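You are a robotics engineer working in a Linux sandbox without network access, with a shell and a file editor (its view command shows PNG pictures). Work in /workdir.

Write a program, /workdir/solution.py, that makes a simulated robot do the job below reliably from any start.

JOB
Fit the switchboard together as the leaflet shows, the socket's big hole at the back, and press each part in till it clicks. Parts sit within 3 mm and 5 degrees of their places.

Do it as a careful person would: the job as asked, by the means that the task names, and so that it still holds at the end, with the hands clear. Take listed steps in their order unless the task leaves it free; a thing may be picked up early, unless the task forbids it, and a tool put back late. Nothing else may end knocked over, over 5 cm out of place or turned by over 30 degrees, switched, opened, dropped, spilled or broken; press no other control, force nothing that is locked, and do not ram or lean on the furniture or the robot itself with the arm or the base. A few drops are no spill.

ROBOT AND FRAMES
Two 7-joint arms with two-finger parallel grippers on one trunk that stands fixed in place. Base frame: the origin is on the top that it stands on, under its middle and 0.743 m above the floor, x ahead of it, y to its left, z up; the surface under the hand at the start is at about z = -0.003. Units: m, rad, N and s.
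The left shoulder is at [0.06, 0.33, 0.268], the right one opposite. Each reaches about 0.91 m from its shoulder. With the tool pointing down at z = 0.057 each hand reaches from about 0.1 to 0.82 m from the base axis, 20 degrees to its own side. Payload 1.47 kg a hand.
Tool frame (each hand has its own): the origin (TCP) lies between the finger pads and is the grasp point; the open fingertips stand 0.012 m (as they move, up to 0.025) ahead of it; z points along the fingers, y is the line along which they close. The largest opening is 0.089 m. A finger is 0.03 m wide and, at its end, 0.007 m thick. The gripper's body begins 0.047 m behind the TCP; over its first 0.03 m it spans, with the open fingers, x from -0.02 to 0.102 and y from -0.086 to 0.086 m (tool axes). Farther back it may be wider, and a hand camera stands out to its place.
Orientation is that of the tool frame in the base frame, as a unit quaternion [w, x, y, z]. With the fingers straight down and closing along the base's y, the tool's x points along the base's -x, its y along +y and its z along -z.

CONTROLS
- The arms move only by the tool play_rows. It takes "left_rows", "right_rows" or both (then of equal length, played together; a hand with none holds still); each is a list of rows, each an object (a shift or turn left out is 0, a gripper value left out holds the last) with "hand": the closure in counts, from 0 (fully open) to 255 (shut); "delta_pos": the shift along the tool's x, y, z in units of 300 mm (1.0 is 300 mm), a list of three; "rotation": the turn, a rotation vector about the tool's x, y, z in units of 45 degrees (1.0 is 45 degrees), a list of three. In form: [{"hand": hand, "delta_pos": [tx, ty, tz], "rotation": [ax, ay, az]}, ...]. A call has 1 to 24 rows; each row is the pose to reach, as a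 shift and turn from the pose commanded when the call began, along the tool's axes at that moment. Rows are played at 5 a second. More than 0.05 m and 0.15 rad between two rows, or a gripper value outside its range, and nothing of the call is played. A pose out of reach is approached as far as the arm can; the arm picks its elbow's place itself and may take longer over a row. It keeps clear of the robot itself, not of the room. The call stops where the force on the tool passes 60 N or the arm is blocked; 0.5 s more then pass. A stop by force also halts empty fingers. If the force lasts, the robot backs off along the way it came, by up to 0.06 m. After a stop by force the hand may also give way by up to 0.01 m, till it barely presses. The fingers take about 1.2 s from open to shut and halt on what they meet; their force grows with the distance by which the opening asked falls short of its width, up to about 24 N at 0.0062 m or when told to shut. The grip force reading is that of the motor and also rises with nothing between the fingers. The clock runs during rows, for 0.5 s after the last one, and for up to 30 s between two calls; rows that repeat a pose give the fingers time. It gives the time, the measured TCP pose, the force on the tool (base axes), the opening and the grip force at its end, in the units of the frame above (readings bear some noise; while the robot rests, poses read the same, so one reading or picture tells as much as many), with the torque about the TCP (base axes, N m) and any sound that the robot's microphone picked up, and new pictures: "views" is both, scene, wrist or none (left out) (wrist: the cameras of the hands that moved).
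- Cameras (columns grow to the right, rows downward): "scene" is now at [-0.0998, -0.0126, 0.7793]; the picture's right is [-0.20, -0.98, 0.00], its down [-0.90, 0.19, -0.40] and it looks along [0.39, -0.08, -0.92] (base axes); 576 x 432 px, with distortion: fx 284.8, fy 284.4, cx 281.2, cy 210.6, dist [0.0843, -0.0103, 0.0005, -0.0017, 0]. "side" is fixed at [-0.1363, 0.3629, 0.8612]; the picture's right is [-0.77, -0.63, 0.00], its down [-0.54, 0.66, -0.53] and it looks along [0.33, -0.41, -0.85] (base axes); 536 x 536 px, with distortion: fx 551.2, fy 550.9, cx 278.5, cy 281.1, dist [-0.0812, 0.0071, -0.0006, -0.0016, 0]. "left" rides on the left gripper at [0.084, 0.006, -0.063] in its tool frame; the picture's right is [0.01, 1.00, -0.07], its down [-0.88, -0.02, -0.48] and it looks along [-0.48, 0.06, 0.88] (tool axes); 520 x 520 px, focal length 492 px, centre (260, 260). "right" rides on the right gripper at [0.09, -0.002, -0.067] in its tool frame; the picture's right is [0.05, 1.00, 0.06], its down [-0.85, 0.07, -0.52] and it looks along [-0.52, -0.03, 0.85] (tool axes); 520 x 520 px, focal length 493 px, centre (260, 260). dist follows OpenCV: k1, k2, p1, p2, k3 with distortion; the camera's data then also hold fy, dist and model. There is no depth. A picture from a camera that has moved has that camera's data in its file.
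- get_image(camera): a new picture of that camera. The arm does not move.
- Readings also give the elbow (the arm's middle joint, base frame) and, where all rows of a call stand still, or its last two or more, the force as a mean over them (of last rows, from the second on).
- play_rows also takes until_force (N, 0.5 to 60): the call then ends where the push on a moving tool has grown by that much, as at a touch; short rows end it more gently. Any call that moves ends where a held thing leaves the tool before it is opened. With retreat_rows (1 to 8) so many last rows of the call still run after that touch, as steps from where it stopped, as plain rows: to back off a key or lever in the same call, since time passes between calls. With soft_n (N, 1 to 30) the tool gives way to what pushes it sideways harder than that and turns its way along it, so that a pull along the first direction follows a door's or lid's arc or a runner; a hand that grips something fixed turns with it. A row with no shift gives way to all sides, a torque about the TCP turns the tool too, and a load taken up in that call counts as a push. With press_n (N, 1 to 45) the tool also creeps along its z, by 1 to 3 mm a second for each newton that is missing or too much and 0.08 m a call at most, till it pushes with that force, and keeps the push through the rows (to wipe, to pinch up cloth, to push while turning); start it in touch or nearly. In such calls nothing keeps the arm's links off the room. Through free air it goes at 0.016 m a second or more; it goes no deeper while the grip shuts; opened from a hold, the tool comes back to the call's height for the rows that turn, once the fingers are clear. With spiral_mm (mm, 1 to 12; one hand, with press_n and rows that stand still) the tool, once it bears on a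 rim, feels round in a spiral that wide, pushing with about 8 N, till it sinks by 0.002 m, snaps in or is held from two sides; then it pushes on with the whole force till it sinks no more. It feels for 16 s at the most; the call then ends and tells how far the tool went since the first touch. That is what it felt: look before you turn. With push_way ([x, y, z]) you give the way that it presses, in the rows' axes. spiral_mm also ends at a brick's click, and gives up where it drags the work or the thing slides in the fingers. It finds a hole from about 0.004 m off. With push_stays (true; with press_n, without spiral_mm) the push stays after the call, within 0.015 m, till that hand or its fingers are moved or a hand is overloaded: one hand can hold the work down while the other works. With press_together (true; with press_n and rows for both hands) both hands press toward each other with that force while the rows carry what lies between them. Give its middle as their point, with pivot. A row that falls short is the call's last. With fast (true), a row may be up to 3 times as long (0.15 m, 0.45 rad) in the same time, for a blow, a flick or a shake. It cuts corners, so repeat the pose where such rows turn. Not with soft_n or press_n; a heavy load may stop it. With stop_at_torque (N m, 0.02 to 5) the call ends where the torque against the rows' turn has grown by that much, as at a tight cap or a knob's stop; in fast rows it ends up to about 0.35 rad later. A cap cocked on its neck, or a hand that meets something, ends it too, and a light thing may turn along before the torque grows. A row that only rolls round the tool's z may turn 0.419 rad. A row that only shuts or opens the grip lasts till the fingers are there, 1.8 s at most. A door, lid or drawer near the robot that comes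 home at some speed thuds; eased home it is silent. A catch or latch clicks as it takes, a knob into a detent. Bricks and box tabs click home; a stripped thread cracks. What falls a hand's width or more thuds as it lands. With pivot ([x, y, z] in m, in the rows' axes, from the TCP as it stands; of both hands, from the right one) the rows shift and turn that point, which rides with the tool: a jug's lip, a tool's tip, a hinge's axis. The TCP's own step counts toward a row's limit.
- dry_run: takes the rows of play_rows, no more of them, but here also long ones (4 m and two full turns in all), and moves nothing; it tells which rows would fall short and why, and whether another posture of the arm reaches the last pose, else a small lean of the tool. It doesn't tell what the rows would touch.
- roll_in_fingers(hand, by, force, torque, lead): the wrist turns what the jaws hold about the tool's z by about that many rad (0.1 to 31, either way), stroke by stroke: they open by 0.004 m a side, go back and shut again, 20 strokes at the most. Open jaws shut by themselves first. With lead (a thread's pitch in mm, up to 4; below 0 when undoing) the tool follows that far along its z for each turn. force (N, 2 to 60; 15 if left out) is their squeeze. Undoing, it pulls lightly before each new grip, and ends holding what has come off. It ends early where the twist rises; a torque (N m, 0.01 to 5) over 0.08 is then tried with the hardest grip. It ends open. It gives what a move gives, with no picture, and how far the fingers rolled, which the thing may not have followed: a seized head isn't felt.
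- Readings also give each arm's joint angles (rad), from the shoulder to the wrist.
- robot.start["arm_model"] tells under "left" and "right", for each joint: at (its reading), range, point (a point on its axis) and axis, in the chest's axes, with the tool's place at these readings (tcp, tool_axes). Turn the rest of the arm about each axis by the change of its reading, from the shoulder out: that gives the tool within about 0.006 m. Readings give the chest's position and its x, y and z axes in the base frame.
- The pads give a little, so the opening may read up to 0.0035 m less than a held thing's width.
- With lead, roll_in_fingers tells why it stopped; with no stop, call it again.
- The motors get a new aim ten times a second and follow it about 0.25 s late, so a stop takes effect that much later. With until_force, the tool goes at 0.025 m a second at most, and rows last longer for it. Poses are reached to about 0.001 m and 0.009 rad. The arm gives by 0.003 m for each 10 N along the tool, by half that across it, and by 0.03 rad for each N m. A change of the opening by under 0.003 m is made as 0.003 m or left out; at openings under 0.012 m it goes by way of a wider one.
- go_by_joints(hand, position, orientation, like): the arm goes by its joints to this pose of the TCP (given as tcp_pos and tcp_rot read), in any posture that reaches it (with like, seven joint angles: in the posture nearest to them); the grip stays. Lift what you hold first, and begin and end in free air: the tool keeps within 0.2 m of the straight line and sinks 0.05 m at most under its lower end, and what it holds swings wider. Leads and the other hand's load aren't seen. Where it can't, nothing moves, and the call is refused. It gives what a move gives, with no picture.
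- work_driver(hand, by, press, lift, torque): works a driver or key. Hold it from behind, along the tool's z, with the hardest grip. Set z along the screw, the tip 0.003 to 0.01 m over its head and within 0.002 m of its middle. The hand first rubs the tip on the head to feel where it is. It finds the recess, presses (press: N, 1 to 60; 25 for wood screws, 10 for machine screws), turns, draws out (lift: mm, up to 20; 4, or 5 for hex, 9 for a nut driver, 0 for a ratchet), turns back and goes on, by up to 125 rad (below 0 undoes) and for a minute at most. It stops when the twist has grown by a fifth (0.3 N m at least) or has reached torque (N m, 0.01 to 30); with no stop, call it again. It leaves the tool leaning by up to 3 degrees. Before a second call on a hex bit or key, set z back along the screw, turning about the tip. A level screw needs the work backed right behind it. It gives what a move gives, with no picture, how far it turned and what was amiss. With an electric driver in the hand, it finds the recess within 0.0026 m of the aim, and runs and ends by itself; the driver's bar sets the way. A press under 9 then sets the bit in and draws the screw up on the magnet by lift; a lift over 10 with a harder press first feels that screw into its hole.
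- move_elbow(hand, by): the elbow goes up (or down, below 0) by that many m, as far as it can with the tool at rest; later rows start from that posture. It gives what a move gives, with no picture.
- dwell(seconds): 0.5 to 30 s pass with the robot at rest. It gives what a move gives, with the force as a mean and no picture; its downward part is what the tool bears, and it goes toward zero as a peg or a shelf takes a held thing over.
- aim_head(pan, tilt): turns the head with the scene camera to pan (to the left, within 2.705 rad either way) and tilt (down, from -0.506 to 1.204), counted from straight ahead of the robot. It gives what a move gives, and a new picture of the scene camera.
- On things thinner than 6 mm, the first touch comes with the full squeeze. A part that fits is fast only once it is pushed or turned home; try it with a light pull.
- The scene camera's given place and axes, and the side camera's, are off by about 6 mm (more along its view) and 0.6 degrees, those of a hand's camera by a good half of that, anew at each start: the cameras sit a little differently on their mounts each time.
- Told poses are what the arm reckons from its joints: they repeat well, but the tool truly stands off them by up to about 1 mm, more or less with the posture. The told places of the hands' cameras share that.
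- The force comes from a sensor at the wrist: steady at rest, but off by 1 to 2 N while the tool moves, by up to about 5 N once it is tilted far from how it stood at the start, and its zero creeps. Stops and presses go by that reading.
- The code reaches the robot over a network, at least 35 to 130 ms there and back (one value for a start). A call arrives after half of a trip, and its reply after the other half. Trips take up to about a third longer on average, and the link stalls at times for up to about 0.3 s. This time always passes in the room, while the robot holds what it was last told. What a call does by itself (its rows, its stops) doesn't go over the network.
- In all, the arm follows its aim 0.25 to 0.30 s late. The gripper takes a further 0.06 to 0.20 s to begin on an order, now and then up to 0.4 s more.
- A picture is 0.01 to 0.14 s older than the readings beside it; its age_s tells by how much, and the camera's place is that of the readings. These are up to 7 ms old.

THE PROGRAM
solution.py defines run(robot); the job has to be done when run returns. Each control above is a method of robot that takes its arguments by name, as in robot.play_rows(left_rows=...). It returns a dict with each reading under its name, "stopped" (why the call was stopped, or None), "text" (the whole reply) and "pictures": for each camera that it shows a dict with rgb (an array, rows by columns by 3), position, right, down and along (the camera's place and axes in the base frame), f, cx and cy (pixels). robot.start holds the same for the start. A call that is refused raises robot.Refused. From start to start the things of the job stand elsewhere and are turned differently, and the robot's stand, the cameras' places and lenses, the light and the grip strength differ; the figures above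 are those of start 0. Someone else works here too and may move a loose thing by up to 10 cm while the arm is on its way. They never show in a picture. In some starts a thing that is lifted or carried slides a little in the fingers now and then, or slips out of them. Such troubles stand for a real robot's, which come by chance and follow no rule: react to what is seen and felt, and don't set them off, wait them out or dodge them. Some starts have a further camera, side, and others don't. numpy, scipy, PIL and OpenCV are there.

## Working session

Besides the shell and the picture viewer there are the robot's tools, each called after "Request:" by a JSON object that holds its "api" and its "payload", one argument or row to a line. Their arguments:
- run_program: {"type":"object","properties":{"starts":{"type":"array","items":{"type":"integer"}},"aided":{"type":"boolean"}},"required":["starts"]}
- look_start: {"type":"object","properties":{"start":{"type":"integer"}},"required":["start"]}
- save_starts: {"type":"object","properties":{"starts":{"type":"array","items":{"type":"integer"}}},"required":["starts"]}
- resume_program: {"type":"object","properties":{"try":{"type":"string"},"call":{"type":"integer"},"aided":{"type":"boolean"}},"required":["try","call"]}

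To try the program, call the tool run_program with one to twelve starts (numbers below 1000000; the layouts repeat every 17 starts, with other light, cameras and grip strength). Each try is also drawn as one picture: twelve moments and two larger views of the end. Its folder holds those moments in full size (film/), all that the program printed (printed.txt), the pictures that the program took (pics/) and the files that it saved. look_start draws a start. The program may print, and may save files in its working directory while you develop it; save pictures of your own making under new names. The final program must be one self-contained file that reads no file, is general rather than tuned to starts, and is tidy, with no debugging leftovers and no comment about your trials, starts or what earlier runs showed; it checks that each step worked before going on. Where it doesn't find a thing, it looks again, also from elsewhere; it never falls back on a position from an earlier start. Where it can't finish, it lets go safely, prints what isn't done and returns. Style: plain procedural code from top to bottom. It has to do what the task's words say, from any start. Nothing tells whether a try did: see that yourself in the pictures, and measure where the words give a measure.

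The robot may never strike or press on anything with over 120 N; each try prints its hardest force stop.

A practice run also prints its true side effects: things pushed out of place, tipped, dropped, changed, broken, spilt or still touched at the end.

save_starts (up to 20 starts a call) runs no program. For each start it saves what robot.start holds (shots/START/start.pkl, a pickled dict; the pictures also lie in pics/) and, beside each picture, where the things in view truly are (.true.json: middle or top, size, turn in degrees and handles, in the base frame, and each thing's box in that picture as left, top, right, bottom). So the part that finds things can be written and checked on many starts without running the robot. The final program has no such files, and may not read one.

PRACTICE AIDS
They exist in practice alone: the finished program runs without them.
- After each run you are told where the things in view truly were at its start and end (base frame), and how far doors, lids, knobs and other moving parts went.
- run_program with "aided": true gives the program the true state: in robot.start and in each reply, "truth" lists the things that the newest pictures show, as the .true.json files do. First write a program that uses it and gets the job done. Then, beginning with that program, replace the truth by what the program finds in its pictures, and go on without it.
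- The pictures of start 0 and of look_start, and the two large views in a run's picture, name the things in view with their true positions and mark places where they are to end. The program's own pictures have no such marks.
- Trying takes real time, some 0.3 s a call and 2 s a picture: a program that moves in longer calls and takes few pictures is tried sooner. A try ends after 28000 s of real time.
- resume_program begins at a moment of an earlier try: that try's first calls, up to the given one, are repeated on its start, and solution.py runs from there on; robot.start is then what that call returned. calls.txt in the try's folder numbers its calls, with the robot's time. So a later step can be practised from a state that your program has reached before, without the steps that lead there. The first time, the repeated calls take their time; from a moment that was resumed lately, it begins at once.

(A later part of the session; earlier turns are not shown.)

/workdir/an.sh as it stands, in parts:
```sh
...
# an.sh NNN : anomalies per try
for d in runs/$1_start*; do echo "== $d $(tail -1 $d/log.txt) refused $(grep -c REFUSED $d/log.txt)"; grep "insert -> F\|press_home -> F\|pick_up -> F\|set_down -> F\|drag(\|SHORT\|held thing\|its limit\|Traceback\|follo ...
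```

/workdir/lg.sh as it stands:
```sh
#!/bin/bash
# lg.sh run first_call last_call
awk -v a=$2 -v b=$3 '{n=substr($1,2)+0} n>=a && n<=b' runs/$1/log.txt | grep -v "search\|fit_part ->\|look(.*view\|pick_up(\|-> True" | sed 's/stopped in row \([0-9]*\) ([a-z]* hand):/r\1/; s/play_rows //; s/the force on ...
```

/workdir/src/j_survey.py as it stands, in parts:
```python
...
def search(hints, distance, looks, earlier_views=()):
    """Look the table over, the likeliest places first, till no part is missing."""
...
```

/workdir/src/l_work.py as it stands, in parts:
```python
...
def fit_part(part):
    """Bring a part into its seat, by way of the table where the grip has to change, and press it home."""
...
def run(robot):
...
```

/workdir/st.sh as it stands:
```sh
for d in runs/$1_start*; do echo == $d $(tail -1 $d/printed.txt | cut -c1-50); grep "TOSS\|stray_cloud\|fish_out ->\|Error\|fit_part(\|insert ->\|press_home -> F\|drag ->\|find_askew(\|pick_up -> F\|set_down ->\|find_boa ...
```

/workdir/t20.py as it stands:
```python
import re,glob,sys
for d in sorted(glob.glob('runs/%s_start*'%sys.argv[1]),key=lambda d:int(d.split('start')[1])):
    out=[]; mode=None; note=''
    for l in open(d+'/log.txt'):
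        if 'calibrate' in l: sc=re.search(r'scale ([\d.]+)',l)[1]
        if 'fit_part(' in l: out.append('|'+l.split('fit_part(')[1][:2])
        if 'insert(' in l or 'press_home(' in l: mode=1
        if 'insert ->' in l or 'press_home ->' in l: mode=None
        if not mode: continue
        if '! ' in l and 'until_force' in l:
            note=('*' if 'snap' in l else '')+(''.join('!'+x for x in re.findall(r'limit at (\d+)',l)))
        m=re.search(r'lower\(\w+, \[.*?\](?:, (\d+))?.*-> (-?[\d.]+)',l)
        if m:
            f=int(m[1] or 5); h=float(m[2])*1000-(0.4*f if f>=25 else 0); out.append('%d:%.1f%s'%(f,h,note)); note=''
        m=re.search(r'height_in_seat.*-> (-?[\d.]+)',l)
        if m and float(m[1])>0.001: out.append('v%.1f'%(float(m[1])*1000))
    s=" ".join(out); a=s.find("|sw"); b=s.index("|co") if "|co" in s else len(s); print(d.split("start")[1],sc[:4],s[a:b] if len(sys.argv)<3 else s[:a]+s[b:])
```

Request:
{"api": "run_program", "payload": {
  "starts": [40,41,42,43,44,45,46,47,48,49,50,51]
}}

```text
start 40: the program ran to its end; ended at 317 s after 114 calls; force stops 0; side effects: none; picture: runs/024_start40/film.png
truly, at the start (base frame, m): switchboard back middle [0.24, -0.142, 0.008], turned -82.0 degrees; socket module middle [0.187, -0.372, 0.007], turned 27.0 degrees; switch module middle [0.408, 0.096, 0.002], turned -85.0 degrees; switch module middle [0.416, -0.327, 0.002], turned 135.0 degrees; pilot light module middle [0.119, -0.161, 0.002], turned 161.0 degrees; dimmer module middle [0.209, 0.025, 0.003], turned 70.0 degrees; cover plate middle [0.326, -0.054, -0.004], turned -85.0 degrees; dimmer knob middle [0.208, -0.279, -0.001], turned -1.0 degrees; black ledger middle [0.437, -0.618, 0.015],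 turned -87.0 degrees; switchboard leaflet middle [0.574, -0.065, 0.118], turned -80.0 degrees
truly, at the end (base frame, m): switchboard back middle [0.24, -0.142, 0.008], turned -82.0 degrees; socket module middle [0.187, -0.372, 0.007], turned 27.0 degrees; switch module middle [0.408, 0.096, 0.002], turned -85.0 degrees; switch module middle [0.416, -0.327, 0.002], turned 135.0 degrees; pilot light module middle [0.119, -0.161, 0.002], turned 161.0 degrees; dimmer module middle [0.209, 0.025, 0.003], turned 70.0 degrees; cover plate middle [0.326, -0.054, -0.004], turned -85.0 degrees; dimmer knob middle [0.208, -0.279, -0.001], turned -1.0 degrees
Not fitted: socket, switch, switch, pilot light, dimmer, cover, knob

start 41: the program ran to its end; ended at 916 s after 453 calls; force stops 1, the hardest at 64 N; side effects: none; picture: runs/024_start41/film.png
truly, at the start (base frame, m): switchboard back middle [0.216, 0.03, 0.014], turned -80.0 degrees; socket module middle [0.26, -0.148, 0.013], turned -141.0 degrees; switch module middle [0.089, -0.003, 0.009], turned -125.0 degrees; switch module middle [0.226, -0.229, 0.009], turned 104.0 degrees; pilot light module middle [0.093, 0.239, 0.009], turned 120.0 degrees; dimmer module middle [0.241, 0.281, 0.009], turned -105.0 degrees; cover plate middle [0.36, -0.055, 0.002], turned -88.0 degrees; dimmer knob middle [0.373, -0.283, 0.005], turned 144.0 degrees; switchboard leaflet middle [0.519, 0.02, 0.123], turned -93.0 degrees; green ledger middle [0.342, 0.473, 0.023], turned -129.0 degrees
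truly, at the end (base frame, m): switchboard back middle [0.256, 0.089, 0.014], turned -81.0 degrees; socket module middle [0.248, 0.138, 0.026], turned -81.0 degrees; switch module middle [0.254, 0.102, 0.027], turned -81.0 degrees; switch module middle [0.258, 0.077, 0.027], turned -82.0 degrees; pilot light module middle [0.262, 0.053, 0.027], turned -81.0 degrees; dimmer module middle [0.266, 0.028, 0.03], turned -81.0 degrees; cover plate middle [0.256, 0.089, 0.036], turned -81.0 degrees; dimmer knob middle [0.266, 0.028, 0.05], turned 31.0 degrees
The switchboard is fitted together.

start 42: the program ran to its end; ended at 1115 s after 580 calls; force stops 0; side effects: none; picture: runs/024_start42/film.png
truly, at the start (base frame, m): switchboard back middle [0.15, -0.031, 0.008], turned -105.0 degrees; socket module middle [0.031, -0.094, 0.007], turned 30.0 degrees; switch module middle [0.236, 0.111, 0.003], turned -93.0 degrees; switch module middle [0.116, -0.218, 0.003], turned -8.0 degrees; pilot light module middle [0.32, 0.204, 0.003], turned -94.0 degrees; dimmer module middle [0.15, 0.21, 0.003], turned -6.0 degrees; cover plate middle [0.329, -0.102, -0.004], turned -87.0 degrees; dimmer knob middle [0.185, -0.258, -0.001], turned 148.0 degrees; switchboard leaflet middle [0.493, -0.072, 0.121], turned -88.0 degrees; green ledger middle [0.342, 0.465, 0.065], turned 104.0 degrees; black ledger middle [0.303, -0.445, 0.065], turned 41.0 degrees
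truly, at the end (base frame, m): switchboard back middle [0.152, -0.043, 0.008], turned -105.0 degrees; socket module middle [0.165, 0.004, 0.019], turned -105.0 degrees; switch module middle [0.156, -0.031, 0.02], turned -105.0 degrees; switch module middle [0.15, -0.054, 0.02], turned -105.0 degrees; pilot light module middle [0.143, -0.078, 0.02], turned -105.0 degrees; dimmer module middle [0.137, -0.101, 0.024], turned -105.0 degrees; cover plate middle [0.152, -0.043, 0.029], turned -105.0 degrees; dimmer knob middle [0.137, -0.101, 0.042], turned 31.0 degrees
The switchboard is fitted together.

start 43: the program ran to its end; ended at 622 s after 344 calls; force stops 0; side effects: none; picture: runs/024_start43/film.png
truly, at the start (base frame, m): switchboard back middle [0.401, -0.335, 0.01], turned 98.0 degrees; socket module middle [0.141, -0.444, 0.009], turned 144.0 degrees; switch module middle [0.277, -0.377, 0.005], turned 19.0 degrees; switch module middle [0.423, -0.615, 0.005], turned -166.0 degrees; pilot light module middle [0.15, -0.129, 0.005], turned 33.0 degrees; dimmer module middle [0.4, -0.122, 0.005], turned 49.0 degrees; cover plate middle [0.498, -0.297, -0.002], turned -91.0 degrees; dimmer knob middle [0.379, -0.528, 0.001], turned 89.0 degrees; green ledger middle [0.484, 0.211, 0.102], turned -133.0 degrees; switchboard leaflet middle [0.663, -0.211, 0.126], turned -95.0 degrees
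truly, at the end (base frame, m): switchboard back middle [0.397, -0.334, 0.01], turned 98.0 degrees; socket module middle [0.404, -0.383, 0.022], turned 98.0 degrees; switch module middle [0.399, -0.346, 0.023], turned 98.0 degrees; switch module middle [0.395, -0.321, 0.023], turned 98.0 degrees; pilot light module middle [0.392, -0.296, 0.023], turned 98.0 degrees; dimmer module middle [0.388, -0.271, 0.027], turned 98.0 degrees; cover plate middle [0.397, -0.334, 0.032], turned 98.0 degrees; dimmer knob middle [0.388, -0.271, 0.046], turned 122.0 degrees
The switchboard is fitted together.

start 44: the program ran to its end; ended at 751 s after 428 calls; force stops 1, the hardest at 61 N; side effects: none; picture: runs/024_start44/film.png
truly, at the start (base frame, m): switchboard back middle [0.305, -0.083, 0.006], turned -146.0 degrees; socket module middle [0.176, -0.287, 0.005], turned -88.0 degrees; switch module middle [0.116, 0.06, 0.001], turned 89.0 degrees; switch module middle [0.34, -0.258, 0.001], turned -91.0 degrees; pilot light module middle [0.11, -0.07, 0.001], turned 22.0 degrees; dimmer module middle [0.35, 0.09, 0.002], turned -29.0 degrees; cover plate middle [0.434, -0.381, -0.005], turned -82.0 degrees; dimmer knob middle [0.152, -0.089, -0.002], turned 14.0 degrees; black ledger middle [0.472, -0.625, 0.061], turned 8.0 degrees; switchboard leaflet middle [0.589, -0.007, 0.121], turned -87.0 degrees
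truly, at the end (base frame, m): switchboard back middle [0.306, -0.083, 0.006], turned -146.0 degrees; socket module middle [0.344, -0.058, 0.017], turned -146.0 degrees; switch module middle [0.296, -0.09, 0.018], turned -146.0 degrees; switch module middle [0.315, -0.077, 0.018], turned 34.0 degrees; pilot light module middle [0.277, -0.103, 0.018], turned -146.0 degrees; dimmer module middle [0.258, -0.115, 0.021], turned -146.0 degrees; cover plate middle [0.306, -0.083, 0.026], turned -146.0 degrees; dimmer knob middle [0.258, -0.115, 0.039], turned -138.0 degrees
The switchboard is fitted together.

start 45: the program ran to its end; ended at 926 s after 475 calls; force stops 1, the hardest at 62 N; side effects: none; picture: runs/024_start45/film.png
truly, at the start (base frame, m): switchboard back middle [0.233, -0.19, 0.014], turned -75.0 degrees; socket module middle [0.217, -0.361, 0.013], turned 124.0 degrees; switch module middle [0.376, 0.202, 0.009], turned -158.0 degrees; switch module middle [0.351, -0.181, 0.009], turned -12.0 degrees; pilot light module middle [0.227, 0.016, 0.009], turned 142.0 degrees; dimmer module middle [0.442, 0.176, 0.009], turned 61.0 degrees; cover plate middle [0.377, -0.004, 0.002], turned 88.0 degrees; dimmer knob middle [0.275, -0.325, 0.005], turned 134.0 degrees; switchboard leaflet middle [0.549, -0.196, 0.133], turned -101.0 degrees; green ledger middle [0.435, 0.421, 0.021], turned -41.0 degrees
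truly, at the end (base frame, m): switchboard back middle [0.246, -0.195, 0.014], turned -79.0 degrees; socket module middle [0.237, -0.147, 0.025], turned -79.0 degrees; switch module middle [0.243, -0.183, 0.026], turned -79.0 degrees; switch module middle [0.248, -0.207, 0.026], turned -79.0 degrees; pilot light module middle [0.253, -0.231, 0.026], turned -79.0 degrees; dimmer module middle [0.258, -0.255, 0.03], turned -79.0 degrees; cover plate middle [0.246, -0.195, 0.035], turned -79.0 degrees; dimmer knob middle [0.258, -0.255, 0.049], turned -61.0 degrees
The switchboard is fitted together.

start 46: the program ran to its end; ended at 761 s after 395 calls; force stops 2, the hardest at 77 N; side effects: none; picture: runs/024_start46/film.png
truly, at the start (base frame, m): switchboard back middle [0.191, -0.018, 0.011], turned -95.0 degrees; socket module middle [0.328, -0.213, 0.01], turned 144.0 degrees; switch module middle [0.22, 0.145, 0.006], turned 55.0 degrees; switch module middle [0.194, -0.176, 0.006], turned 118.0 degrees; pilot light module middle [0.323, 0.154, 0.006], turned 6.0 degrees; dimmer module middle [0.083, 0.188, 0.007], turned 127.0 degrees; cover plate middle [0.334, -0.009, 0.0], turned 82.0 degrees; dimmer knob middle [0.131, 0.056, 0.003], turned -90.0 degrees; switchboard leaflet middle [0.512, -0.034, 0.123], turned -96.0 degrees; green ledger middle [0.413, 0.465, 0.066], turned -112.0 degrees
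truly, at the end (base frame, m): switchboard back middle [0.192, -0.019, 0.011], turned -94.0 degrees; socket module middle [0.195, 0.028, 0.023], turned -94.0 degrees; switch module middle [0.193, -0.007, 0.023], turned -94.0 degrees; switch module middle [0.191, -0.03, 0.023], turned 86.0 degrees; pilot light module middle [0.189, -0.054, 0.023], turned -94.0 degrees; dimmer module middle [0.188, -0.077, 0.027], turned -94.0 degrees; cover plate middle [0.192, -0.019, 0.032], turned 86.0 degrees; dimmer knob middle [0.188, -0.077, 0.045], turned 0.0 degrees
The switchboard is fitted together.

start 47: the program ran to its end; ended at 657 s after 350 calls; force stops 0; side effects: none; picture: runs/024_start47/film.png
truly, at the start (base frame, m): switchboard back middle [0.337, 0.533, 0.013], turned 58.0 degrees; socket module middle [0.475, 0.481, 0.012], turned 126.0 degrees; switch module middle [0.207, 0.283, 0.008], turned -32.0 degrees; switch module middle [0.495, 0.616, 0.008], turned 76.0 degrees; pilot light module middle [0.473, 0.385, 0.008], turned 153.0 degrees; dimmer module middle [0.375, 0.405, 0.009], turned 111.0 degrees; cover plate middle [0.26, 0.574, 0.002], turned 50.0 degrees; dimmer knob middle [0.507, 0.775, 0.005], turned 126.0 degrees; switchboard leaflet middle [0.136, 0.682, 0.128], turned 55.0 degrees
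truly, at the end (base frame, m): switchboard back middle [0.333, 0.534, 0.013], turned 59.0 degrees; socket module middle [0.31, 0.496, 0.023], turned 59.0 degrees; switch module middle [0.327, 0.524, 0.024], turned 59.0 degrees; switch module middle [0.338, 0.543, 0.024], turned 59.0 degrees; pilot light module middle [0.349, 0.562, 0.024], turned 59.0 degrees; dimmer module middle [0.36, 0.581, 0.027], turned 59.0 degrees; cover plate middle [0.333, 0.534, 0.032], turned -121.0 degrees; dimmer knob middle [0.36, 0.581, 0.044], turned 143.0 degrees
The switchboard is fitted together.

start 48: the program ran to its end; ended at 991 s after 472 calls; force stops 6, the hardest at 65 N; side effects: none; picture: runs/024_start48/film.png
truly, at the start (base frame, m): switchboard back middle [0.162, -0.071, 0.012], turned -79.0 degrees; socket module middle [0.273, -0.283, 0.011], turned -115.0 degrees; switch module middle [0.308, -0.1, 0.007], turned 140.0 degrees; switch module middle [0.281, -0.166, 0.007], turned -78.0 degrees; pilot light module middle [0.187, 0.086, 0.007], turned -9.0 degrees; dimmer module middle [0.237, 0.286, 0.008], turned 134.0 degrees; cover plate middle [0.326, 0.04, 0.001], turned -90.0 degrees; dimmer knob middle [0.174, -0.202, 0.004], turned -95.0 degrees; switchboard leaflet middle [0.508, 0.023, 0.137], turned -90.0 degrees; black ledger middle [0.379, -0.473, 0.075], turned 57.0 degrees
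truly, at the end (base frame, m): switchboard back middle [0.161, -0.07, 0.012], turned -79.0 degrees; socket module middle [0.153, -0.028, 0.022], turned -79.0 degrees; switch module middle [0.163, -0.081, 0.023], turned -79.0 degrees; switch module middle [0.159, -0.06, 0.023], turned -80.0 degrees; pilot light module middle [0.187, 0.086, 0.007], turned -9.0 degrees; dimmer module middle [0.237, 0.286, 0.008], turned 134.0 degrees; cover plate middle [0.326, 0.04, 0.001], turned -90.0 degrees; dimmer knob middle [0.174, -0.202, 0.004], turned -95.0 degrees
Not fitted: switch, pilot light, dimmer, cover, knob

start 49: the program ran to its end; ended at 291 s after 102 calls; force stops 0; side effects: none; picture: runs/024_start49/film.png
truly, at the start (base frame, m): switchboard back middle [0.294, -0.071, 0.011], turned -24.0 degrees; socket module middle [0.276, -0.216, 0.01], turned 111.0 degrees; switch module middle [0.253, 0.112, 0.006], turned 5.0 degrees; switch module middle [0.459, -0.276, 0.006], turned -174.0 degrees; pilot light module middle [0.344, 0.062, 0.006], turned -102.0 degrees; dimmer module middle [0.468, 0.103, 0.006], turned 38.0 degrees; cover plate middle [0.468, -0.089, 0.0], turned -113.0 degrees; dimmer knob middle [0.364, -0.321, 0.002], turned 19.0 degrees; switchboard leaflet middle [0.65, -0.084, 0.127], turned -84.0 degrees; green ledger middle [0.432, 0.409, 0.02], turned -79.0 degrees
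truly, at the end (base frame, m): switchboard back middle [0.294, -0.071, 0.011], turned -24.0 degrees; socket module middle [0.276, -0.216, 0.01], turned 111.0 degrees; switch module middle [0.253, 0.112, 0.006], turned 5.0 degrees; switch module middle [0.459, -0.276, 0.006], turned -174.0 degrees; pilot light module middle [0.344, 0.062, 0.006], turned -102.0 degrees; dimmer module middle [0.468, 0.103, 0.006], turned 38.0 degrees; cover plate middle [0.468, -0.089, 0.0], turned -113.0 degrees; dimmer knob middle [0.364, -0.321, 0.002], turned 19.0 degrees
Not fitted: socket, switch, switch, pilot light, dimmer, cover, knob

start 50: the program ran to its end; ended at 736 s after 374 calls; force stops 1, the hardest at 60 N; side effects: none; picture: runs/024_start50/film.png
truly, at the start (base frame, m): switchboard back middle [0.19, 0.095, 0.006], turned -93.0 degrees; socket module middle [0.069, 0.079, 0.005], turned 114.0 degrees; switch module middle [0.082, -0.076, 0.001], turned -135.0 degrees; switch module middle [0.157, -0.149, 0.001], turned 111.0 degrees; pilot light module middle [0.242, 0.325, 0.001], turned 152.0 degrees; dimmer module middle [0.166, 0.253, 0.002], turned 178.0 degrees; cover plate middle [0.281, 0.045, -0.005], turned -87.0 degrees; dimmer knob middle [0.344, -0.104, -0.002], turned -151.0 degrees; switchboard leaflet middle [0.525, 0.091, 0.114], turned -88.0 degrees; green ledger middle [0.369, 0.595, 0.015], turned -128.0 degrees
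truly, at the end (base frame, m): switchboard back middle [0.185, 0.093, 0.006], turned -94.0 degrees; socket module middle [0.188, 0.138, 0.017], turned -94.0 degrees; switch module middle [0.185, 0.081, 0.018], turned -94.0 degrees; switch module middle [0.186, 0.104, 0.018], turned -94.0 degrees; pilot light module middle [0.183, 0.059, 0.018], turned -94.0 degrees; dimmer module middle [0.181, 0.036, 0.021], turned -94.0 degrees; cover plate middle [0.185, 0.093, 0.026], turned -94.0 degrees; dimmer knob middle [0.181, 0.036, 0.039], turned 111.0 degrees
The switchboard is fitted together.

start 51: the program ran to its end; ended at 738 s after 366 calls; force stops 1, the hardest at 62 N; side effects: none; picture: runs/024_start51/film.png
truly, at the start (base frame, m): switchboard back middle [0.183, -0.093, 0.014], turned 93.0 degrees; socket module middle [0.046, -0.096, 0.013], turned -156.0 degrees; switch module middle [0.039, 0.151, 0.009], turned 133.0 degrees; switch module middle [0.254, -0.33, 0.009], turned 23.0 degrees; pilot light module middle [0.204, 0.102, 0.008], turned -133.0 degrees; dimmer module middle [0.248, 0.171, 0.009], turned -90.0 degrees; cover plate middle [0.287, -0.093, 0.002], turned -92.0 degrees; dimmer knob middle [0.338, -0.273, 0.005], turned -95.0 degrees; switchboard leaflet middle [0.509, -0.1, 0.132], turned -92.0 degrees; green ledger middle [0.355, 0.419, 0.021], turned -50.0 degrees
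truly, at the end (base frame, m): switchboard back middle [0.189, -0.079, 0.014], turned 92.0 degrees; socket module middle [0.19, -0.128, 0.026], turned 92.0 degrees; switch module middle [0.188, -0.067, 0.027], turned 92.0 degrees; switch module middle [0.189, -0.091, 0.027], turned 92.0 degrees; pilot light module middle [0.187, -0.042, 0.027], turned -88.0 degrees; dimmer module middle [0.187, -0.017, 0.03], turned 92.0 degrees; cover plate middle [0.189, -0.079, 0.036], turned 92.0 degrees; dimmer knob middle [0.187, -0.017, 0.049], turned -38.0 degrees
The switchboard is fitted together.
```

```bash
cd /workdir && for s in 40 49; do echo == $s; grep "adopt" runs/024_start$s/log.txt | sed 's/  */ /g' | awk 'NR==1||NR==2||NR==3' | cut -c1-260;  grep "adopt" runs/024_start$s/log.txt | sed 's/  */ /g' | tail -1 | cut -c1-300; grep "look(" runs/024_start$s/log.txt | sed 's/.*look(\[ *\([^ ]*\) *\([^ ]*\).*-> /\1,\2:/' | tr '\n' ' '; echo; done; ./st.sh 024 700 | grep -A1 start48
```

```text
== 40
[16 34] adopt boa:[ 0.239 -0.14 ]/0.82/0 soc:[ 0.187 -0.371]/0.73/0 swi:[ 0.416 -0.324]/0.79/82 swi:None pil:[ 0.117 -0.16 ]/0.90/82 dim:[0.207 0.027]/0.76/82 cov:None kno:[ 0.207 -0.278]/0.57/0
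[19 47] adopt boa:[ 0.239 -0.14 ]/0.82/0 soc:[0.405 0.097]/0.83/82 swi:[ 0.416 -0.324]/0.79/82 swi:None pil:[ 0.117 -0.16 ]/0.90/82 dim:[0.207 0.027]/0.76/82 cov:[ 0.324 -0.055]/0.73/0 kno:[ 0.207 -0.278]/0.57/0
[25 64] adopt boa:[ 0.239 -0.14 ]/0.82/0 soc:[0.405 0.097]/0.83/82 swi:[ 0.416 -0.324]/0.79/82 swi:None pil:[ 0.117 -0.16 ]/0.90/82 dim:[0.207 0.027]/0.76/82 cov:[ 0.324 -0.055]/0.73/0 kno:[ 0.207 -0.278]/0.57/0
[110 304] adopt boa:[ 0.238 -0.142]/0.83/0 soc:[0.405 0.097]/0.83/82 swi:[ 0.414 -0.326]/0.81/82 swi:None pil:[ 0.117 -0.16 ]/0.90/82 dim:[0.207 0.028]/0.85/82 cov:[ 0.323 -0.054]/0.78/0 kno:[ 0.206 -0.281]/0.65/0
0.24,-0.25:view3 0.38,0.09:view4 0.46,-0.41:view5 0.04,-0.17:view6 0.58,-0.19:view7 0.12,0.09:view8 0.1,-0.51:view9 0.3,0.29:view10 0.62,0.07:view11 -0.16,-0.29:view12 -0.12,0.07:view13 0.34,-0.63:view14 0.02,-0.09:view15 0.62,-0.55:view16 -0.14,-0.57:view17 -0.12,0.01:view18 0.52,0.41:view19 0.02,0.09:view20 0.3,-0.19:view21 0.12,0.47:view22 
== 49
[15 29] adopt boa:None soc:[ 0.462 -0.279]/0.90/82 swi:None swi:None pil:None dim:None cov:[ 0.469 -0.092]/0.78/0 kno:[ 0.365 -0.323]/0.61/0
[18 40] adopt boa:[ 0.294 -0.072]/0.82/0 soc:[ 0.461 -0.279]/0.90/82 swi:[0.253 0.11 ]/0.69/82 swi:None pil:[0.344 0.06 ]/0.86/82 dim:[0.468 0.101]/0.79/82 cov:[ 0.469 -0.092]/0.78/0 kno:[ 0.365 -0.323]/0.61/0
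[21 54] adopt boa:[ 0.293 -0.073]/0.85/0 soc:[ 0.461 -0.279]/0.90/82 swi:[0.253 0.11 ]/0.69/82 swi:None pil:[0.344 0.06 ]/0.86/82 dim:[0.468 0.101]/0.79/82 cov:[ 0.469 -0.092]/0.78/0 kno:[ 0.363 -0.322]/0.63/0
[98 278] adopt boa:[ 0.293 -0.073]/0.85/0 soc:[ 0.461 -0.279]/0.90/82 swi:[0.254 0.113]/0.88/82 swi:None pil:[0.346 0.059]/0.90/82 dim:[0.47 0.1 ]/0.87/82 cov:[ 0.47 -0.091]/0.80/0 kno:[ 0.362 -0.325]/0.67/0
0.44,-0.27:view3 0.3,0.09:view4 0.24,-0.23:view5 0.14,0.15:view6 0.58,-0.07:view7 0.5,0.25:view8 0.54,-0.47:view9 0.02,-0.13:view10 0.2,-0.51:view11 0.22,0.39:view12 -0.1,0.09:view13 0.72,-0.25:view14 0.38,-0.59:view15 0.,0.09:view16 -0.12,-0.01:view17 0.7,0.09:view18 -0.1,-0.45:view19 -0.02,-0.09:view20 0.6,0.45:view21 -0.16,0.37:view22 
== runs/024_start48 Not fitted: switch, pilot light, dimmer, cover, kn
43 #(socket);66 insert:T;77 #(switch);97 insert:T;137 press_home:F;145 #(switch);167 set_down:T;194 insert:T;236 press_home:F;283 press_home:F;300 find_askew(switch);317 askew 5 0.54 [ 0.163 -0.081 0.009] tilt 0;333 askew 5 0.18 [ 0.155 -0.061 0.021] tilt 51;348 askew 5 0.12 [ 0.325 0.075 -0.006] tilt 60;
```

```bash
cd /workdir && export OMP_NUM_THREADS=1 && grep calibrate runs/024_start48/log.txt; python t20.py 024 | grep "^48"; ./lg.sh 024_start48 97 300 110 | grep "track.*switch\|snap\|look_in_seat(" | cut -c1-90 | head -40
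```

```text
[17 45]   calibrate 2 table 0.0004 scale 0.9114 [-0.9  3.   1.1] [0. 0. 0.]
[42 94]     calibrate 9 table -0.0028 scale 0.9232 [-3.1  0.  -2.6] [-1.3  3.4 -7.5]
[101 204] track v20 switch 1 m0.69 mm [-0.6 -0.6 2.5] deg [ 1.1 2.8 -0. ] 
[104 211] ! {'uf': 10} snap [0.1601, -0.0659, 0.0642] [-0.1, 0.9, 2.5] 0.0156 
[108 215] track v21 switch 1 m0.76 mm [-0.6 -0. 3. ] deg [ 0.3 3.3 -0. ] 
[118 234] track v22 switch 1 m0.82 mm [ 0.2 -0.5 2.3] deg [ 0. 4.7 -0.2] 
[129 258] track v23 switch 1 m0.81 mm [-0.8 -0.1 2.1] deg [-0.4 3.8 -0.2] 
[141 280] look_in_seat(view24, switch)
[145 287] track v25 switch 1 m0.82 mm [ 0.6 -0.1 -2.7] deg [ 0.3 0.4 -0.1] 
[156 305] track v27 switch 1 m0.95 mm [-0.2 0.2 -0.2] deg [ 0. 0. -0.1] 
[163 318] track v28 switch 1 m0.71 mm [-1.1 0. 0.4] deg [-0.1 0.3 -0. ] 
[178 346] track v30 switch 1 m0.92 mm [ 0.1 -0.2 -0.1] deg [-0. -0. -0.] 
[190 363] track v31 switch 1 m0.96 mm [-1. -0.1 1. ] deg [ 0.1 -1.1 -0.1] 
[198 377] track v32 switch 1 m0.70 mm [ 0.7 -0.4 1.3] deg [2.4 1.8 0.2] 
[202 386] ! {'uf': 25} snap [0.1659, -0.0903, 0.0626] [-1.3, 8.9, 21.1] 0.0163 
[206 391] track v33 switch 1 m0.82 mm [-0.9 -0.3 2.1] deg [-0. 4.1 -0.1] 
[216 415] track v34 switch 1 m0.80 mm [-0.4 -0.5 2.3] deg [-0.2 4.2 -0.2] 
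[227 439] track v35 switch 1 m0.78 mm [-0.5 -0.3 2.4] deg [-0.4 4.2 -0.1] 
[240 465] look_in_seat(view36, switch)
[244 472] track v37 switch 1 m0.79 mm [-0.4 -0.4 1.2] deg [-0.4 3.5 -0.1] 
[254 493] track v38 switch 1 m0.82 mm [-0.8 -0. 2.1] deg [-0. 4.2 0. ] 
[264 515] track v39 switch 1 m0.82 mm [-0.6 0.4 1.9] deg [-0.1 4.4 0.1] 
[275 539] track v40 switch 1 m0.80 mm [-0.4 0.2 2.4] deg [-0.1 4.3 0.1] Traceback (most recent call last):
  File "/workdir/t20.py", line 17, in <module>
    s=" ".join(out); a=s.find("|sw"); b=s.index("|co") if "|co" in s else len(s); print(d.split("start")[1],sc[:4],s[a:b] if len(sys.argv)<3 else s[:a]+s[b:])
                                                                                                            ^^
NameError: name 'sc' is not defined. Did you mean: 's'?
```

```bash
cd /workdir && sed -i "s/out=\[\]; mode=None; note=''/out=[]; mode=None; note=''; sc=''/" t20.py && cat > t36.py <<'EOF'
import re,glob,collections,numpy as np
H=collections.defaultdict(list); M=collections.defaultdict(list)
for d in sorted(glob.glob('runs/01[5-9]_*')+glob.glob('runs/0[2-9]*')):
    try: lines=open(d+'/log.txt').readlines()
    except: continue
    for l in lines:
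        if 'fit_part(' in l: kind=l.split('fit_part(')[1][:3]; snap=False
        if 'snap' in l: snap=True
        m=re.search(r'track v\d+ .* m(\d\.\d+)',l)
        if m: match=float(m[1])
        m=re.search(r'height_in_seat.*-> (-?[\d.]+)',l)
        if m: H[kind,snap].append(float(m[1])*1000); M[kind,snap].append(match)
for k in sorted(H): print(k,len(H[k]),np.percentile(H[k],[0,5,25,50,75,95,100]).round(1),np.percentile(M[k],[0,5,50]).round(2))
EOF
python t36.py; cat src/g_fit.py
```

```text
('cov', False) 39 [-0.9 -0.8 -0.2  0.9  1.1  1.3  5.2] [0.78 0.83 0.89]
('cov', True) 26 [-0.7 -0.6 -0.4 -0.3 -0.2 -0.   0.1] [0.75 0.81 0.9 ]
('dim', False) 29 [ 5.9  6.4  7.5  8.1  8.6  9.7 11.2] [0.66 0.72 0.84]
('dim', True) 29 [-2.  -1.  -0.4 -0.1  0.   0.4  0.6] [0.66 0.72 0.86]
('kno', False) 29 [-1.8 -1.8 -1.1 -0.7 -0.1  0.6  1.4] [0.56 0.62 0.84]
('kno', True) 27 [-3.2 -2.9 -2.1 -1.4 -1.2 -0.6  2.9] [0.58 0.59 0.84]
('pil', False) 31 [ 4.1  5.3  6.6  7.3  7.8 11.  14.3] [0.56 0.62 0.82]
('pil', True) 30 [-2.1 -1.4 -0.8 -0.3  0.2  0.8  1.1] [0.59 0.65 0.8 ]
('soc', False) 36 [0.6 1.1 1.3 1.4 1.6 1.8 2.1] [0.79 0.89 0.95]
('soc', True) 36 [-0.2 -0.2  0.1  0.2  0.3  0.6  0.8] [0.84 0.88 0.94]
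('swi', False) 76 [-4.7 -2.2  7.4  8.2  8.9 11.5 26. ] [0.54 0.61 0.79]
('swi', True) 78 [-0.6 -0.   0.4  0.9  1.6  2.4  2.8] [0.7  0.77 0.85]
# ---------------------------------------------------------------- fitting shapes to edges in pictures

def corners_of(part):
    return carry(part["pose"], SHAPES[part["kind"]]["corners"] * size_of(part))


def outline_of(part):
    return carry(part["pose"], SHAPES[part["kind"]]["points"] * size_of(part))


def foot_of(part):
    corners = corners_of(part)
    return np.r_[part_box(part)[0][:2, 3], corners[:, 2].min()]


def is_toppled_socket(part):
    """Which way round a socket is can be told for certain only while it stands upright."""
    return part["kind"] == "socket" and part["pose"][2, 2] < 0.9


def covered(parts, points, eye):
    """Which points the parts hide from the eye."""
    flags = np.zeros(len(points), bool)
    for part in parts:
        back = inverse(part["pose"])
        flags |= hidden(SHAPES[part["kind"]]["solids"], carry(back, points) / size_of(part),
                        carry(back, eye) / size_of(part))
    return flags


def in_gloom(points):
    """Which of the board's edge points lie dark on dark, in the corners of its bays."""
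    x, y, z = np.abs(points).T
    return (x < 90) & (y < 25) & (z < BOARD_TOP - 0.1) & (np.abs(z - BAY_FLOOR - 0.05) > 0.01)


def edges_in(view, parts, others, span):
    """The parts' visible edge points, their shift across the edge in pixels for each m that they move,
    and the picture's contrast across the edge in half-pixel steps from -span to span."""
    eye, points, tangents = camera_pose(view)[:3, 3], [], []
    for part in parts:
        shape = SHAPES[part["kind"]]
        sightline = carry(inverse(part["pose"]), eye) / size_of(part) - shape["points"]
        first, second = ((sightline * shape[face]).sum(1) > 0 for face in ("first", "second"))
        shown = ~shape["faint"] | (first != second)
        if is_toppled_socket(part):
            shown &= np.abs(shape["points"][:, :2]).max(1) > 0.015
        if part["kind"] == "board":
            shown &= ~in_gloom(shape["points"] / MM)
        points.append(carry(part["pose"], shape["points"][shown] * size_of(part)))
        tangents.append(shape["tangents"][shown] @ part["pose"][:3, :3].T)
    points, tangents = np.vstack(points), np.vstack(tangents)
    pixels, seen = sight(view, points)
    rates = np.stack([project(view, points + 1e-5 * axis)[0] - pixels for axis in (X, Y, Z)], 2) / 1e-5
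    along = np.einsum("nij,nj->ni", rates, tangents)
    seen &= ~covered(list(parts) + list(others), points, eye) & (np.abs((unit(eye - points) * tangents).sum(1)) < 0.93)
    if seen.sum() < 20:
        return None
    points, pixels, rates, along = points[seen], pixels[seen], rates[seen], unit(along[seen])
    across = along[:, ::-1] * [1, -1]
    line = pixels[:, None] + np.arange(-2 * span - 1, 2 * span + 2)[:, None] / 2 * across[:, None]
    shades = sum(cv2.remap(view["shades"], (line + k * along[:, None]).astype(np.float32), None, cv2.INTER_CUBIC,
                           borderMode=cv2.BORDER_REPLICATE) for k in (-1.5, 0, 1.5)) / 3
    contrast = np.linalg.norm(shades[:, 2:] - shades[:, :-2], axis=2) / np.sqrt(shades.mean((1, 2)))[:, None]
    return points, np.einsum("ni,nij->nj", across, rates), contrast


def crests(contrast):
    """The strength, from 0 to 1, of the edges that the contrast profiles cross."""
    crest = np.zeros_like(contrast)
    crest[:, 1:-1] = (contrast[:, 1:-1] >= contrast[:, :-2]) & (contrast[:, 1:-1] > contrast[:, 2:])
    return crest * contrast ** 2 / (contrast ** 2 + 0.05 ** 2)


def nearest_edges(contrast, span):
    """How many pixels off the likeliest edge lies on each profile, and the trust in it."""
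    offsets = np.arange(-2 * span, 2 * span + 1) / 2
    strength = crests(contrast)
    rows, best = np.arange(len(contrast)), (strength * np.exp(-(offsets / span) ** 2))[:, 1:-1].argmax(1) + 1
    before, at, after = (contrast[rows, best + k] for k in (-1, 0, 1))
    miss = offsets[best] + (0.25 * (before - after) / np.minimum(before - 2 * at + after, -1e-6)).clip(-0.5, 0.5)
    return miss, strength[rows, best] / (1 + (3 * miss / span) ** 2)


def leverage(points, rates, pivot, axes):
    """The edges' shift for a body's shift along and turn about the axes, and for its growth."""
    arms = points - pivot
    return np.c_[rates @ axes, np.cross(arms, rates) @ axes, (arms * rates).sum(1)]


def nudge(parts, pivot, axes, change):
    motion = frame(pivot + axes @ change[:3], axes @ change[3:6]) @ frame(-pivot)
    for part in parts:
        part["pose"] = motion @ shifted(part["pose"], change[6] * (part["pose"][:3, 3] - pivot))
        if "scale" in part:
            part["scale"] *= 1 + change[6]


def settle(views, parts, doubt, others, axes):
    """One try at a fit: a random search that narrows, then least squares."""
    parts, total = [dict(part) for part in parts], np.zeros(7)
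    for width, span in ((1, 40), (0.5, 20), (0.25, 10), (0, 4), (0, 3), (0, 2), (0, 2)):
        edges = [found for found in (edges_in(view, parts, others, span) for view in views) if found]
        if not edges:
            return parts, 0.0
        points, rates, contrast = map(np.vstack, zip(*edges))
        pivot = foot_of(parts[0])
        levers = leverage(points, rates, pivot, axes) * doubt
        if width:
            trials = world["random"].normal(0, width, (1200, 7)) * np.linspace(0, 1.5, 1200)[:, None]
            some = np.linspace(0, len(points) - 1, min(len(points), 250)).astype(int)
            blur = max(1.5, 0.25 * width * np.linalg.norm(levers, axis=1).mean())
            nearness = (ndimage.gaussian_filter1d(crests(contrast[some]), blur) * 2.5 * blur).clip(0, 1)
            steps = (2 * (trials @ levers[some].T + span)).round().astype(int).clip(0, 4 * span)
            merits = nearness[np.arange(len(some)), steps].mean(1) - 0.004 * ((trials + total) ** 2) @ (doubt > 0)
            change = trials[merits.argmax()]
        else:
            miss, trust = nearest_edges(contrast, span)
            weighted = levers.T * trust / span ** 2
            change = np.linalg.solve(weighted @ levers + np.eye(7), weighted @ miss - total)
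        total += change
        nudge(parts, pivot, axes, change * doubt)
    return parts, crests(contrast)[:, 2:-2].max(1).mean()


def fit(views, parts, doubt, others=(), axes=np.eye(3), tries=3):
    """Copies of the parts moved as one body onto the pictures' edges, and how well they then match, from 0 to 1.

    The doubt tells how far they may be off: along and about the axes, and in size."""
    return max((settle(views, parts, np.array(doubt), others, axes) for _ in range(tries)), key=lambda found: found[1])


def traced(view, part):
    """Points on the part's edges, each with the plane through the camera in which it is seen, and the trust in it."""
    (seen,), match = fit([view], [part], [0.006, 0.006, 0.004, 0.01, 0.01, 0.02, 0], others_than([part]))
    edges = edges_in(view, [seen], others_than([part]), 3)
    if match < 0.55 or not edges:
        return None
    points, rates, contrast = edges
    miss, trust = nearest_edges(contrast, 3)
    rays = points - camera_pose(view)[:3, 3]
    planes = (rates - (miss / (rays ** 2).sum(1))[:, None] * rays) @ camera_pose(view)[:3, :3]
    return carry(inverse(seen["pose"]), points) / world["scale"], planes, trust


def calibrate(views):
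    """Fit the table's height, the parts' size and places and the hand cameras' mounts to the pictures together."""
    parts = others_than([])
    traces = {(v, p): traced(view, part) for v, view in enumerate(views) for p, part in enumerate(parts)
              if sight(view, corners_of(part))[1].mean() > 0.6}
    doubt = np.r_[0.01, 0.06, np.tile(np.repeat([0.004, 0.007], 3), 2),
                  np.tile(np.repeat([0.0004, 0.001], 3), len(views)), np.full(3 * len(parts), 0.05)]
    for _ in range(4):
        settings = [world["fix"][hand] for hand in HANDS] + [view["offset"] for view in views]
        state = np.r_[world["table"] + 0.004, world["scale"] - 1,
                      np.ravel([(pose[:3, 3], turn_of(pose)) for pose in settings]), np.zeros(3 * len(parts))]
        normal, pull = np.diag(doubt ** -2), -state / doubt ** 2
        for v, p in filter(traces.get, traces):
            local, planes, trust = traces[v, p]
            camera, points = camera_pose(views[v]), carry(parts[p]["pose"], local * world["scale"])
            rates = planes @ camera[:3, :3].T
            of_part = leverage(points, rates, foot_of(parts[p]), np.eye(3))
            of_camera = -leverage(points, rates, camera[:3, 3], camera[:3, :3])[:, :6]
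            levers = np.c_[of_part[:, [2, 6]], of_camera, of_camera, of_part[:, [0, 1, 5]]]
            columns = np.r_[0, 1, 2 + 6 * HANDS.index(views[v]["camera"]) + np.arange(6), 14 + 6 * v + np.arange(6),
                            14 + 6 * len(views) + 3 * p + np.arange(3)]
            normal[np.ix_(columns, columns)] += levers.T * trust / 4 @ levers
            pull[columns] += levers.T * trust / 4 @ (rates * (camera[:3, 3] - points)).sum(1)
        (rise, growth), shifts, moves = np.split(np.linalg.solve(normal, pull), [2, 14 + 6 * len(views)])
        for pose, shift in zip(settings, shifts.reshape(-1, 2, 3)):
            pose[:] = pose @ frame(*shift)
        for part, (x, y, turn) in zip(parts, moves.reshape(-1, 3)):
            nudge([part], foot_of(part), np.eye(3), np.array([x, y, rise, 0, 0, turn, growth]))
        world["table"] += rise
        world["scale"] *= 1 + growth
```

```bash
cd /workdir && cat > t37.py <<'EOF'
import subprocess,re,collections,numpy as np,sys
H=collections.defaultdict(list); odd=[]
for r in sys.argv[1:]:
    for x in ([],['x']):
        for line in subprocess.run(['python','t20.py',r]+x,capture_output=True,text=True).stdout.splitlines():
            for seg in line.split('|')[1:]:
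                hits=re.findall(r'(\d+):(-?[\d.]+)\*',seg)
                for f,h in hits: H[seg[:2],int(f) in (5,20)].append(float(h))
                if len(hits)!=1 or abs(float(hits[0][1]))>2.5: odd.append((r,line.split()[0],seg[:110]))
for k in sorted(H): print(k,len(H[k]),np.percentile(H[k],[0,5,50,95,100]).round(1))
for o in odd: print(*o)
EOF
python t37.py 017 020 021 022 023 024
```

```text
('co', False) 25 [-27.8  -2.8   0.1   1.3   1.4]
('di', False) 29 [-2.9 -1.1 -0.1  0.9  1.9]
('kn', False) 24 [-1.  -0.8 -0.1  1.   1.7]
('pi', False) 30 [-2.5 -1.6 -0.5  2.6  4. ]
('so', False) 36 [-1.7 -1.2  0.1  0.8  1.8]
('sw', False) 67 [-1.7 -1.4 -0.3  1.3  3.6]
017 3 sw 5:13.9 20:7.6 v9.1 10:6.7 25:5.9 38:3.5* 
017 3 pi 5:16.5 5:13.7 20:8.0
017 2 co 5:0.9 v1.1 10:0.6 25:-0.9 38:-2.9* 
021 6 sw 
021 6 pa 
021 6 pa
021 11 pi 
021 11 pa 
021 11 pa
021 14 sw 
021 14 pa 
021 14 pa
021 16 di 
021 16 pa 
021 16 pa
021 9 so 
021 9 pa 
021 9 p
021 12 so 
021 12 pa 
021 12 p
022 9 pi 5:14.9 20:8.0 v6.9 10:7.5 25:6.9 38:4.0* 
022 12 pi
022 6 kn 5:4.6 5:6.7 5:6.8 5:6.9 10:-0.2 25:-1.3 38:-1.6 50:-0.6!61 10:-0.9 25:-1.2 38:-1.4 50:-1.1!61 5:6.7 5:7.3 5
022 9 co 5:0.8 10:1.2 25:1.0 38:-2.6* 
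022 14 kn 
022 14 pa 
022 14 pa
023 9 di 5:14.0 20:7.1 v7.2 10:6.7 25:5.3 38:-2.9* 
023 14 sw 10:16.0 25:16.0 38:-11.4 50:-11.5 10:0.4 25:-10.0 38:-11.3 50:-11.4 10:0.2 25:-9.6 38:-11.5 50:-11.7 
023 6 co 5:9.1 
023 9 co 5:-0.1 10:-0.1 25:-2.3 38:-0.9 50:-7.4 10:0.0 25:0.3 38:-0.7 50:0.7!61 10:-0.1 25:-0.4 38:-0.4 50:-1.6 
023 9 kn
023 12 co 5:0.6 10:0.1 25:1.0 38:1.4 50:0.3 10:0.5 25:0.0 38:-0.9 50:0.6!64 10:0.2 25:0.4 38:0.6 50:0.1 
023 14 co 5:8.1 10:0.0 25:-0.8 38:0.3 50:-1.5 10:0.3 25:1.1 38:0.5 50:0.5 10:0.3 25:-0.5 38:-0.0 50:-0.7 
023 14 kn 5:5.5
024 41 sw 5:14.7 20:8.9 v9.6 10:6.7 25:3.6* 
024 51 pi 5:13.6 20:7.4 v6.8 10:6.9 25:5.5 38:2.8* 
024 41 co 5:1.0 10:0.9 25:1.7 38:0.6 50:-27.8* 
024 47 kn 5:5.0
```

```bash
cd /workdir && n=$(grep "press_home(cover" runs/024_start41/log.txt | head -1 | sed 's/^\[\([0-9]*\).*/\1/'); ./lg.sh 024_start41 $n $((n+24)) 170 | grep -v "find_board\|look_in_seat ->"; for r in 017 020 022 024; do python t20.py $r x | sed 's/|so[^|]*//; s/|kn.*//' | tr '\n' ';' ; done
```

```text
[398 809] press_home(cover, 5)
[402 813] track v70 board 6 m0.88 mm [0.2 0.2 0. ] deg [ 0. 0. -0.1] 
[402 813] track v70 cover 1 m0.91 mm [ 0. 0. -0.1] deg [0. 0.2 0. ] 
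[402 813] height_in_seat(view70, cover) -> 0.0009
[405 820] lower(right, [0.2552 0.0897 0.0638], 10, 0.0020) -> 0.0009
[406 823] ! {'uf': 25} r11 F [0.2567, 0.0914, 0.0655] [0.4, -1.1, 1.2] 0.0447 ool changed by as much as was asked; the commanded pose now lies on the row's li
[406 823] lower(right, [0.2552 0.0897 0.0538], 25, 0.0010) -> 0.0117
[407 828] lower(right, [0.2552 0.0897 0.0486], 38, 0.0010) -> 0.0158
[408 833] ! {'uf': 50} snap [0.2497, 0.0908, 0.036] [-6.3, -1.7, 15.8] 0.084 
[408 833] lower(right, [0.2552 0.0897 0.0438], 50, 0.0010) -> -0.0078
[409 834] ! {} r3 the held thing left [0.2548, 0.087, 0.0612] [-0.5, -1.2, 4.3] 0.0507 
[410 836] push_in(right, [0.2552 0.0897 0.0638], 5) -> False
[410 836] press_home -> False
[414 841] track v71 board 6 m0.82 mm [-0. 0. 0.1] deg [ 0. 0. -0.] 
[414 841] look_in_seat(view71, cover)
[414 841] press_home(cover, 5)
[418 850] track v72 board 6 m0.88 mm [-0.1 0.4 -0.2] deg [ 0. 0. -0.] 
[418 850] track v72 cover 1 m0.93 mm [-0.2 0.1 -0.8] deg [ 1. 0.4 -0.1] 
[418 850] height_in_seat(view72, cover) -> -0.0005
[418 850] fit_part(knob)
[422 857] adopt kno:[ 0.373 -0.283]/0.63/0
[422 857] next_move(knob, [0.266 0.0291 0.0422]) -> move(right n1 w19 lean 0/0 to [0.266 0.029])
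0 1.04 |co 5:0.7 10:1.8 25:0.1* ;1 1.01 |co 5:8.9 5:9.6 5:9.8 5:1.0 v1.2 10:0.3 25:-1.5* ;2 0.98 |co 5:0.9 v1.1 10:0.6 25:-0.9 38:-2.9* ;3 1.00 ;6 1.01 |co 5:0.6 10:0.8 25:-0.7* ;7 1.05 |co 5:1.5 10:1.0 25:-0.8* ;8 1.01 |co 5:10.3 5:10.6 5:9.1 5:10.2 5:9.3 5:10.2 5:10.3 5:9.6 5:9.7 5:9.9 5:10.2 5:10.6 5:9.9 5:10.9 5:1.1 v1.1 10:1.4* ;9 1.06 |co 5:9.4 5:10.0 5:9.5 5:9.7 5:1.2 v1.1 10:1.5 25:-2.1 38:1.1* ;10 0.98 |co 5:1.4 v1.3 10:2.0 25:1.5 38:1.3* ;13 0.92 |co 5:0.7 10:1.0 25:-0.5* ;15 0.95 |co 5:0.7 v1.1 10:2.0 25:1.2* ;16 0.96 |co 5:9.4 5:9.7 5:8.8 5:9.6 5:1.0 10:1.0 25:-0.7* ;11 1.03 ;12 0.99 ;14 0.92 ;6 1.01 |co 5:0.7 10:0.5 25:0.4* ;9 1.06 |co 5:0.8 10:1.2 25:1.0 38:-2.6* ;11 1.03 |co 5:0.6 10:1.3 25:0.8* ;12 0.99 ;14 0.92 |co 5:0.7 10:1.1 25:1.3 38:0.9 50:1.0 10:0.8 25:0.2 38:1.0 50:-0.5* ;16 0.96 |co 5:9.9 10:1.1 25:-0.8* ;40  ;41 1.04 |co 5:1.0 10:0.9 25:1.7 38:0.6 50:-27.8* ;42 1.02 |co 5:0.8 v1.2 10:1.1 25:1.1 38:0.1* ;43 1.06 |co 5:1.5 v1.3 10:1.5 25:1.6 38:-1.5* ;44 0.97 |co 5:1.0 v1.1 10:1.8 25:0.3* ;45 1.03 |co 5:9.2 v5.2 10:7.2 25:6.2 38:-19.3 5:1.3 10:1.3 25:0.4* ;46 0.99 |co 5:1.0 10:1.1 25:0.1* ;47 0.92 |co 5:1.2 10:1.1 25:0.1* ;48 0.92 ;49  ;50 0.96 |co 5:1.2 v1.3 10:1.9 25:0.2* ;51 1.04 |co 5:0.4 10:1.2 25:0.2* ;
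```

```bash
cd /workdir && cat exp8.py | head -40; sed -n 405,410p runs/024_start41/calls.txt | cut -c1-260
```

```text
def toss(part, support, rng):
    forget(part); find_missing()
    if part['pose'] is None: return False
    move = next_move(part, seat_of(part))
    if not move or not pick_up(part, move):
        for h in HANDS: empty(h)
        return False
    hand = move['grip']['hand']; held = world['held'][hand]
    top = corners_of(support)[:, 2].max()
    spot = carry(support['pose'], [rng.uniform(-.08, .08) * (0.5 if part['kind'] == 'cover' else 1), rng.uniform(-.028, .028), 0]); spot[2] = top - 0.035
    T = [frame(spot, y * Z) @ frame(turn=rng.normal(0, .15, 3)) @ shifted(part['pose'], -foot_of(part)) for y in COMPASS]
    ok = approach([(hand, [shifted(t @ inverse(held['in_hand']), .06 * Z)]) for t in T], held['grip']['opening'])
    if not ok: empty(hand); return False
    L('TOSS', part['kind'], 'on', support['kind'])
    let_go(hand); forget(part); return True

def _run(robot):
    begin(robot); survey(); rng = np.random.default_rng(int(world['scale'] * 1e4))
    P = world['parts']; cover = P[6]
    for part, support in ((P[2], P[0]), (P[4], cover), (P[1], P[0]), (P[7], cover), (P[5], P[0]), (P[3], cover), (cover, P[0])):
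        if support['pose'] is None or not toss(part, support, rng): continue
        for k in range(3):
            find_board()
            if search({}, 0.3, 2):
                L('FOUND', part['kind'], k); break
            if not fish_out_stray(missing()[0]): L('NOSTRAY'); return
        else: L('GAVEUP'); return
405 822.8 s play_rows
406 827.8 s play_rows
407 832.6 s play_rows
408 834.5 s play_rows
409 836.1 s play_rows
410 837.8 s go_by_joints
```

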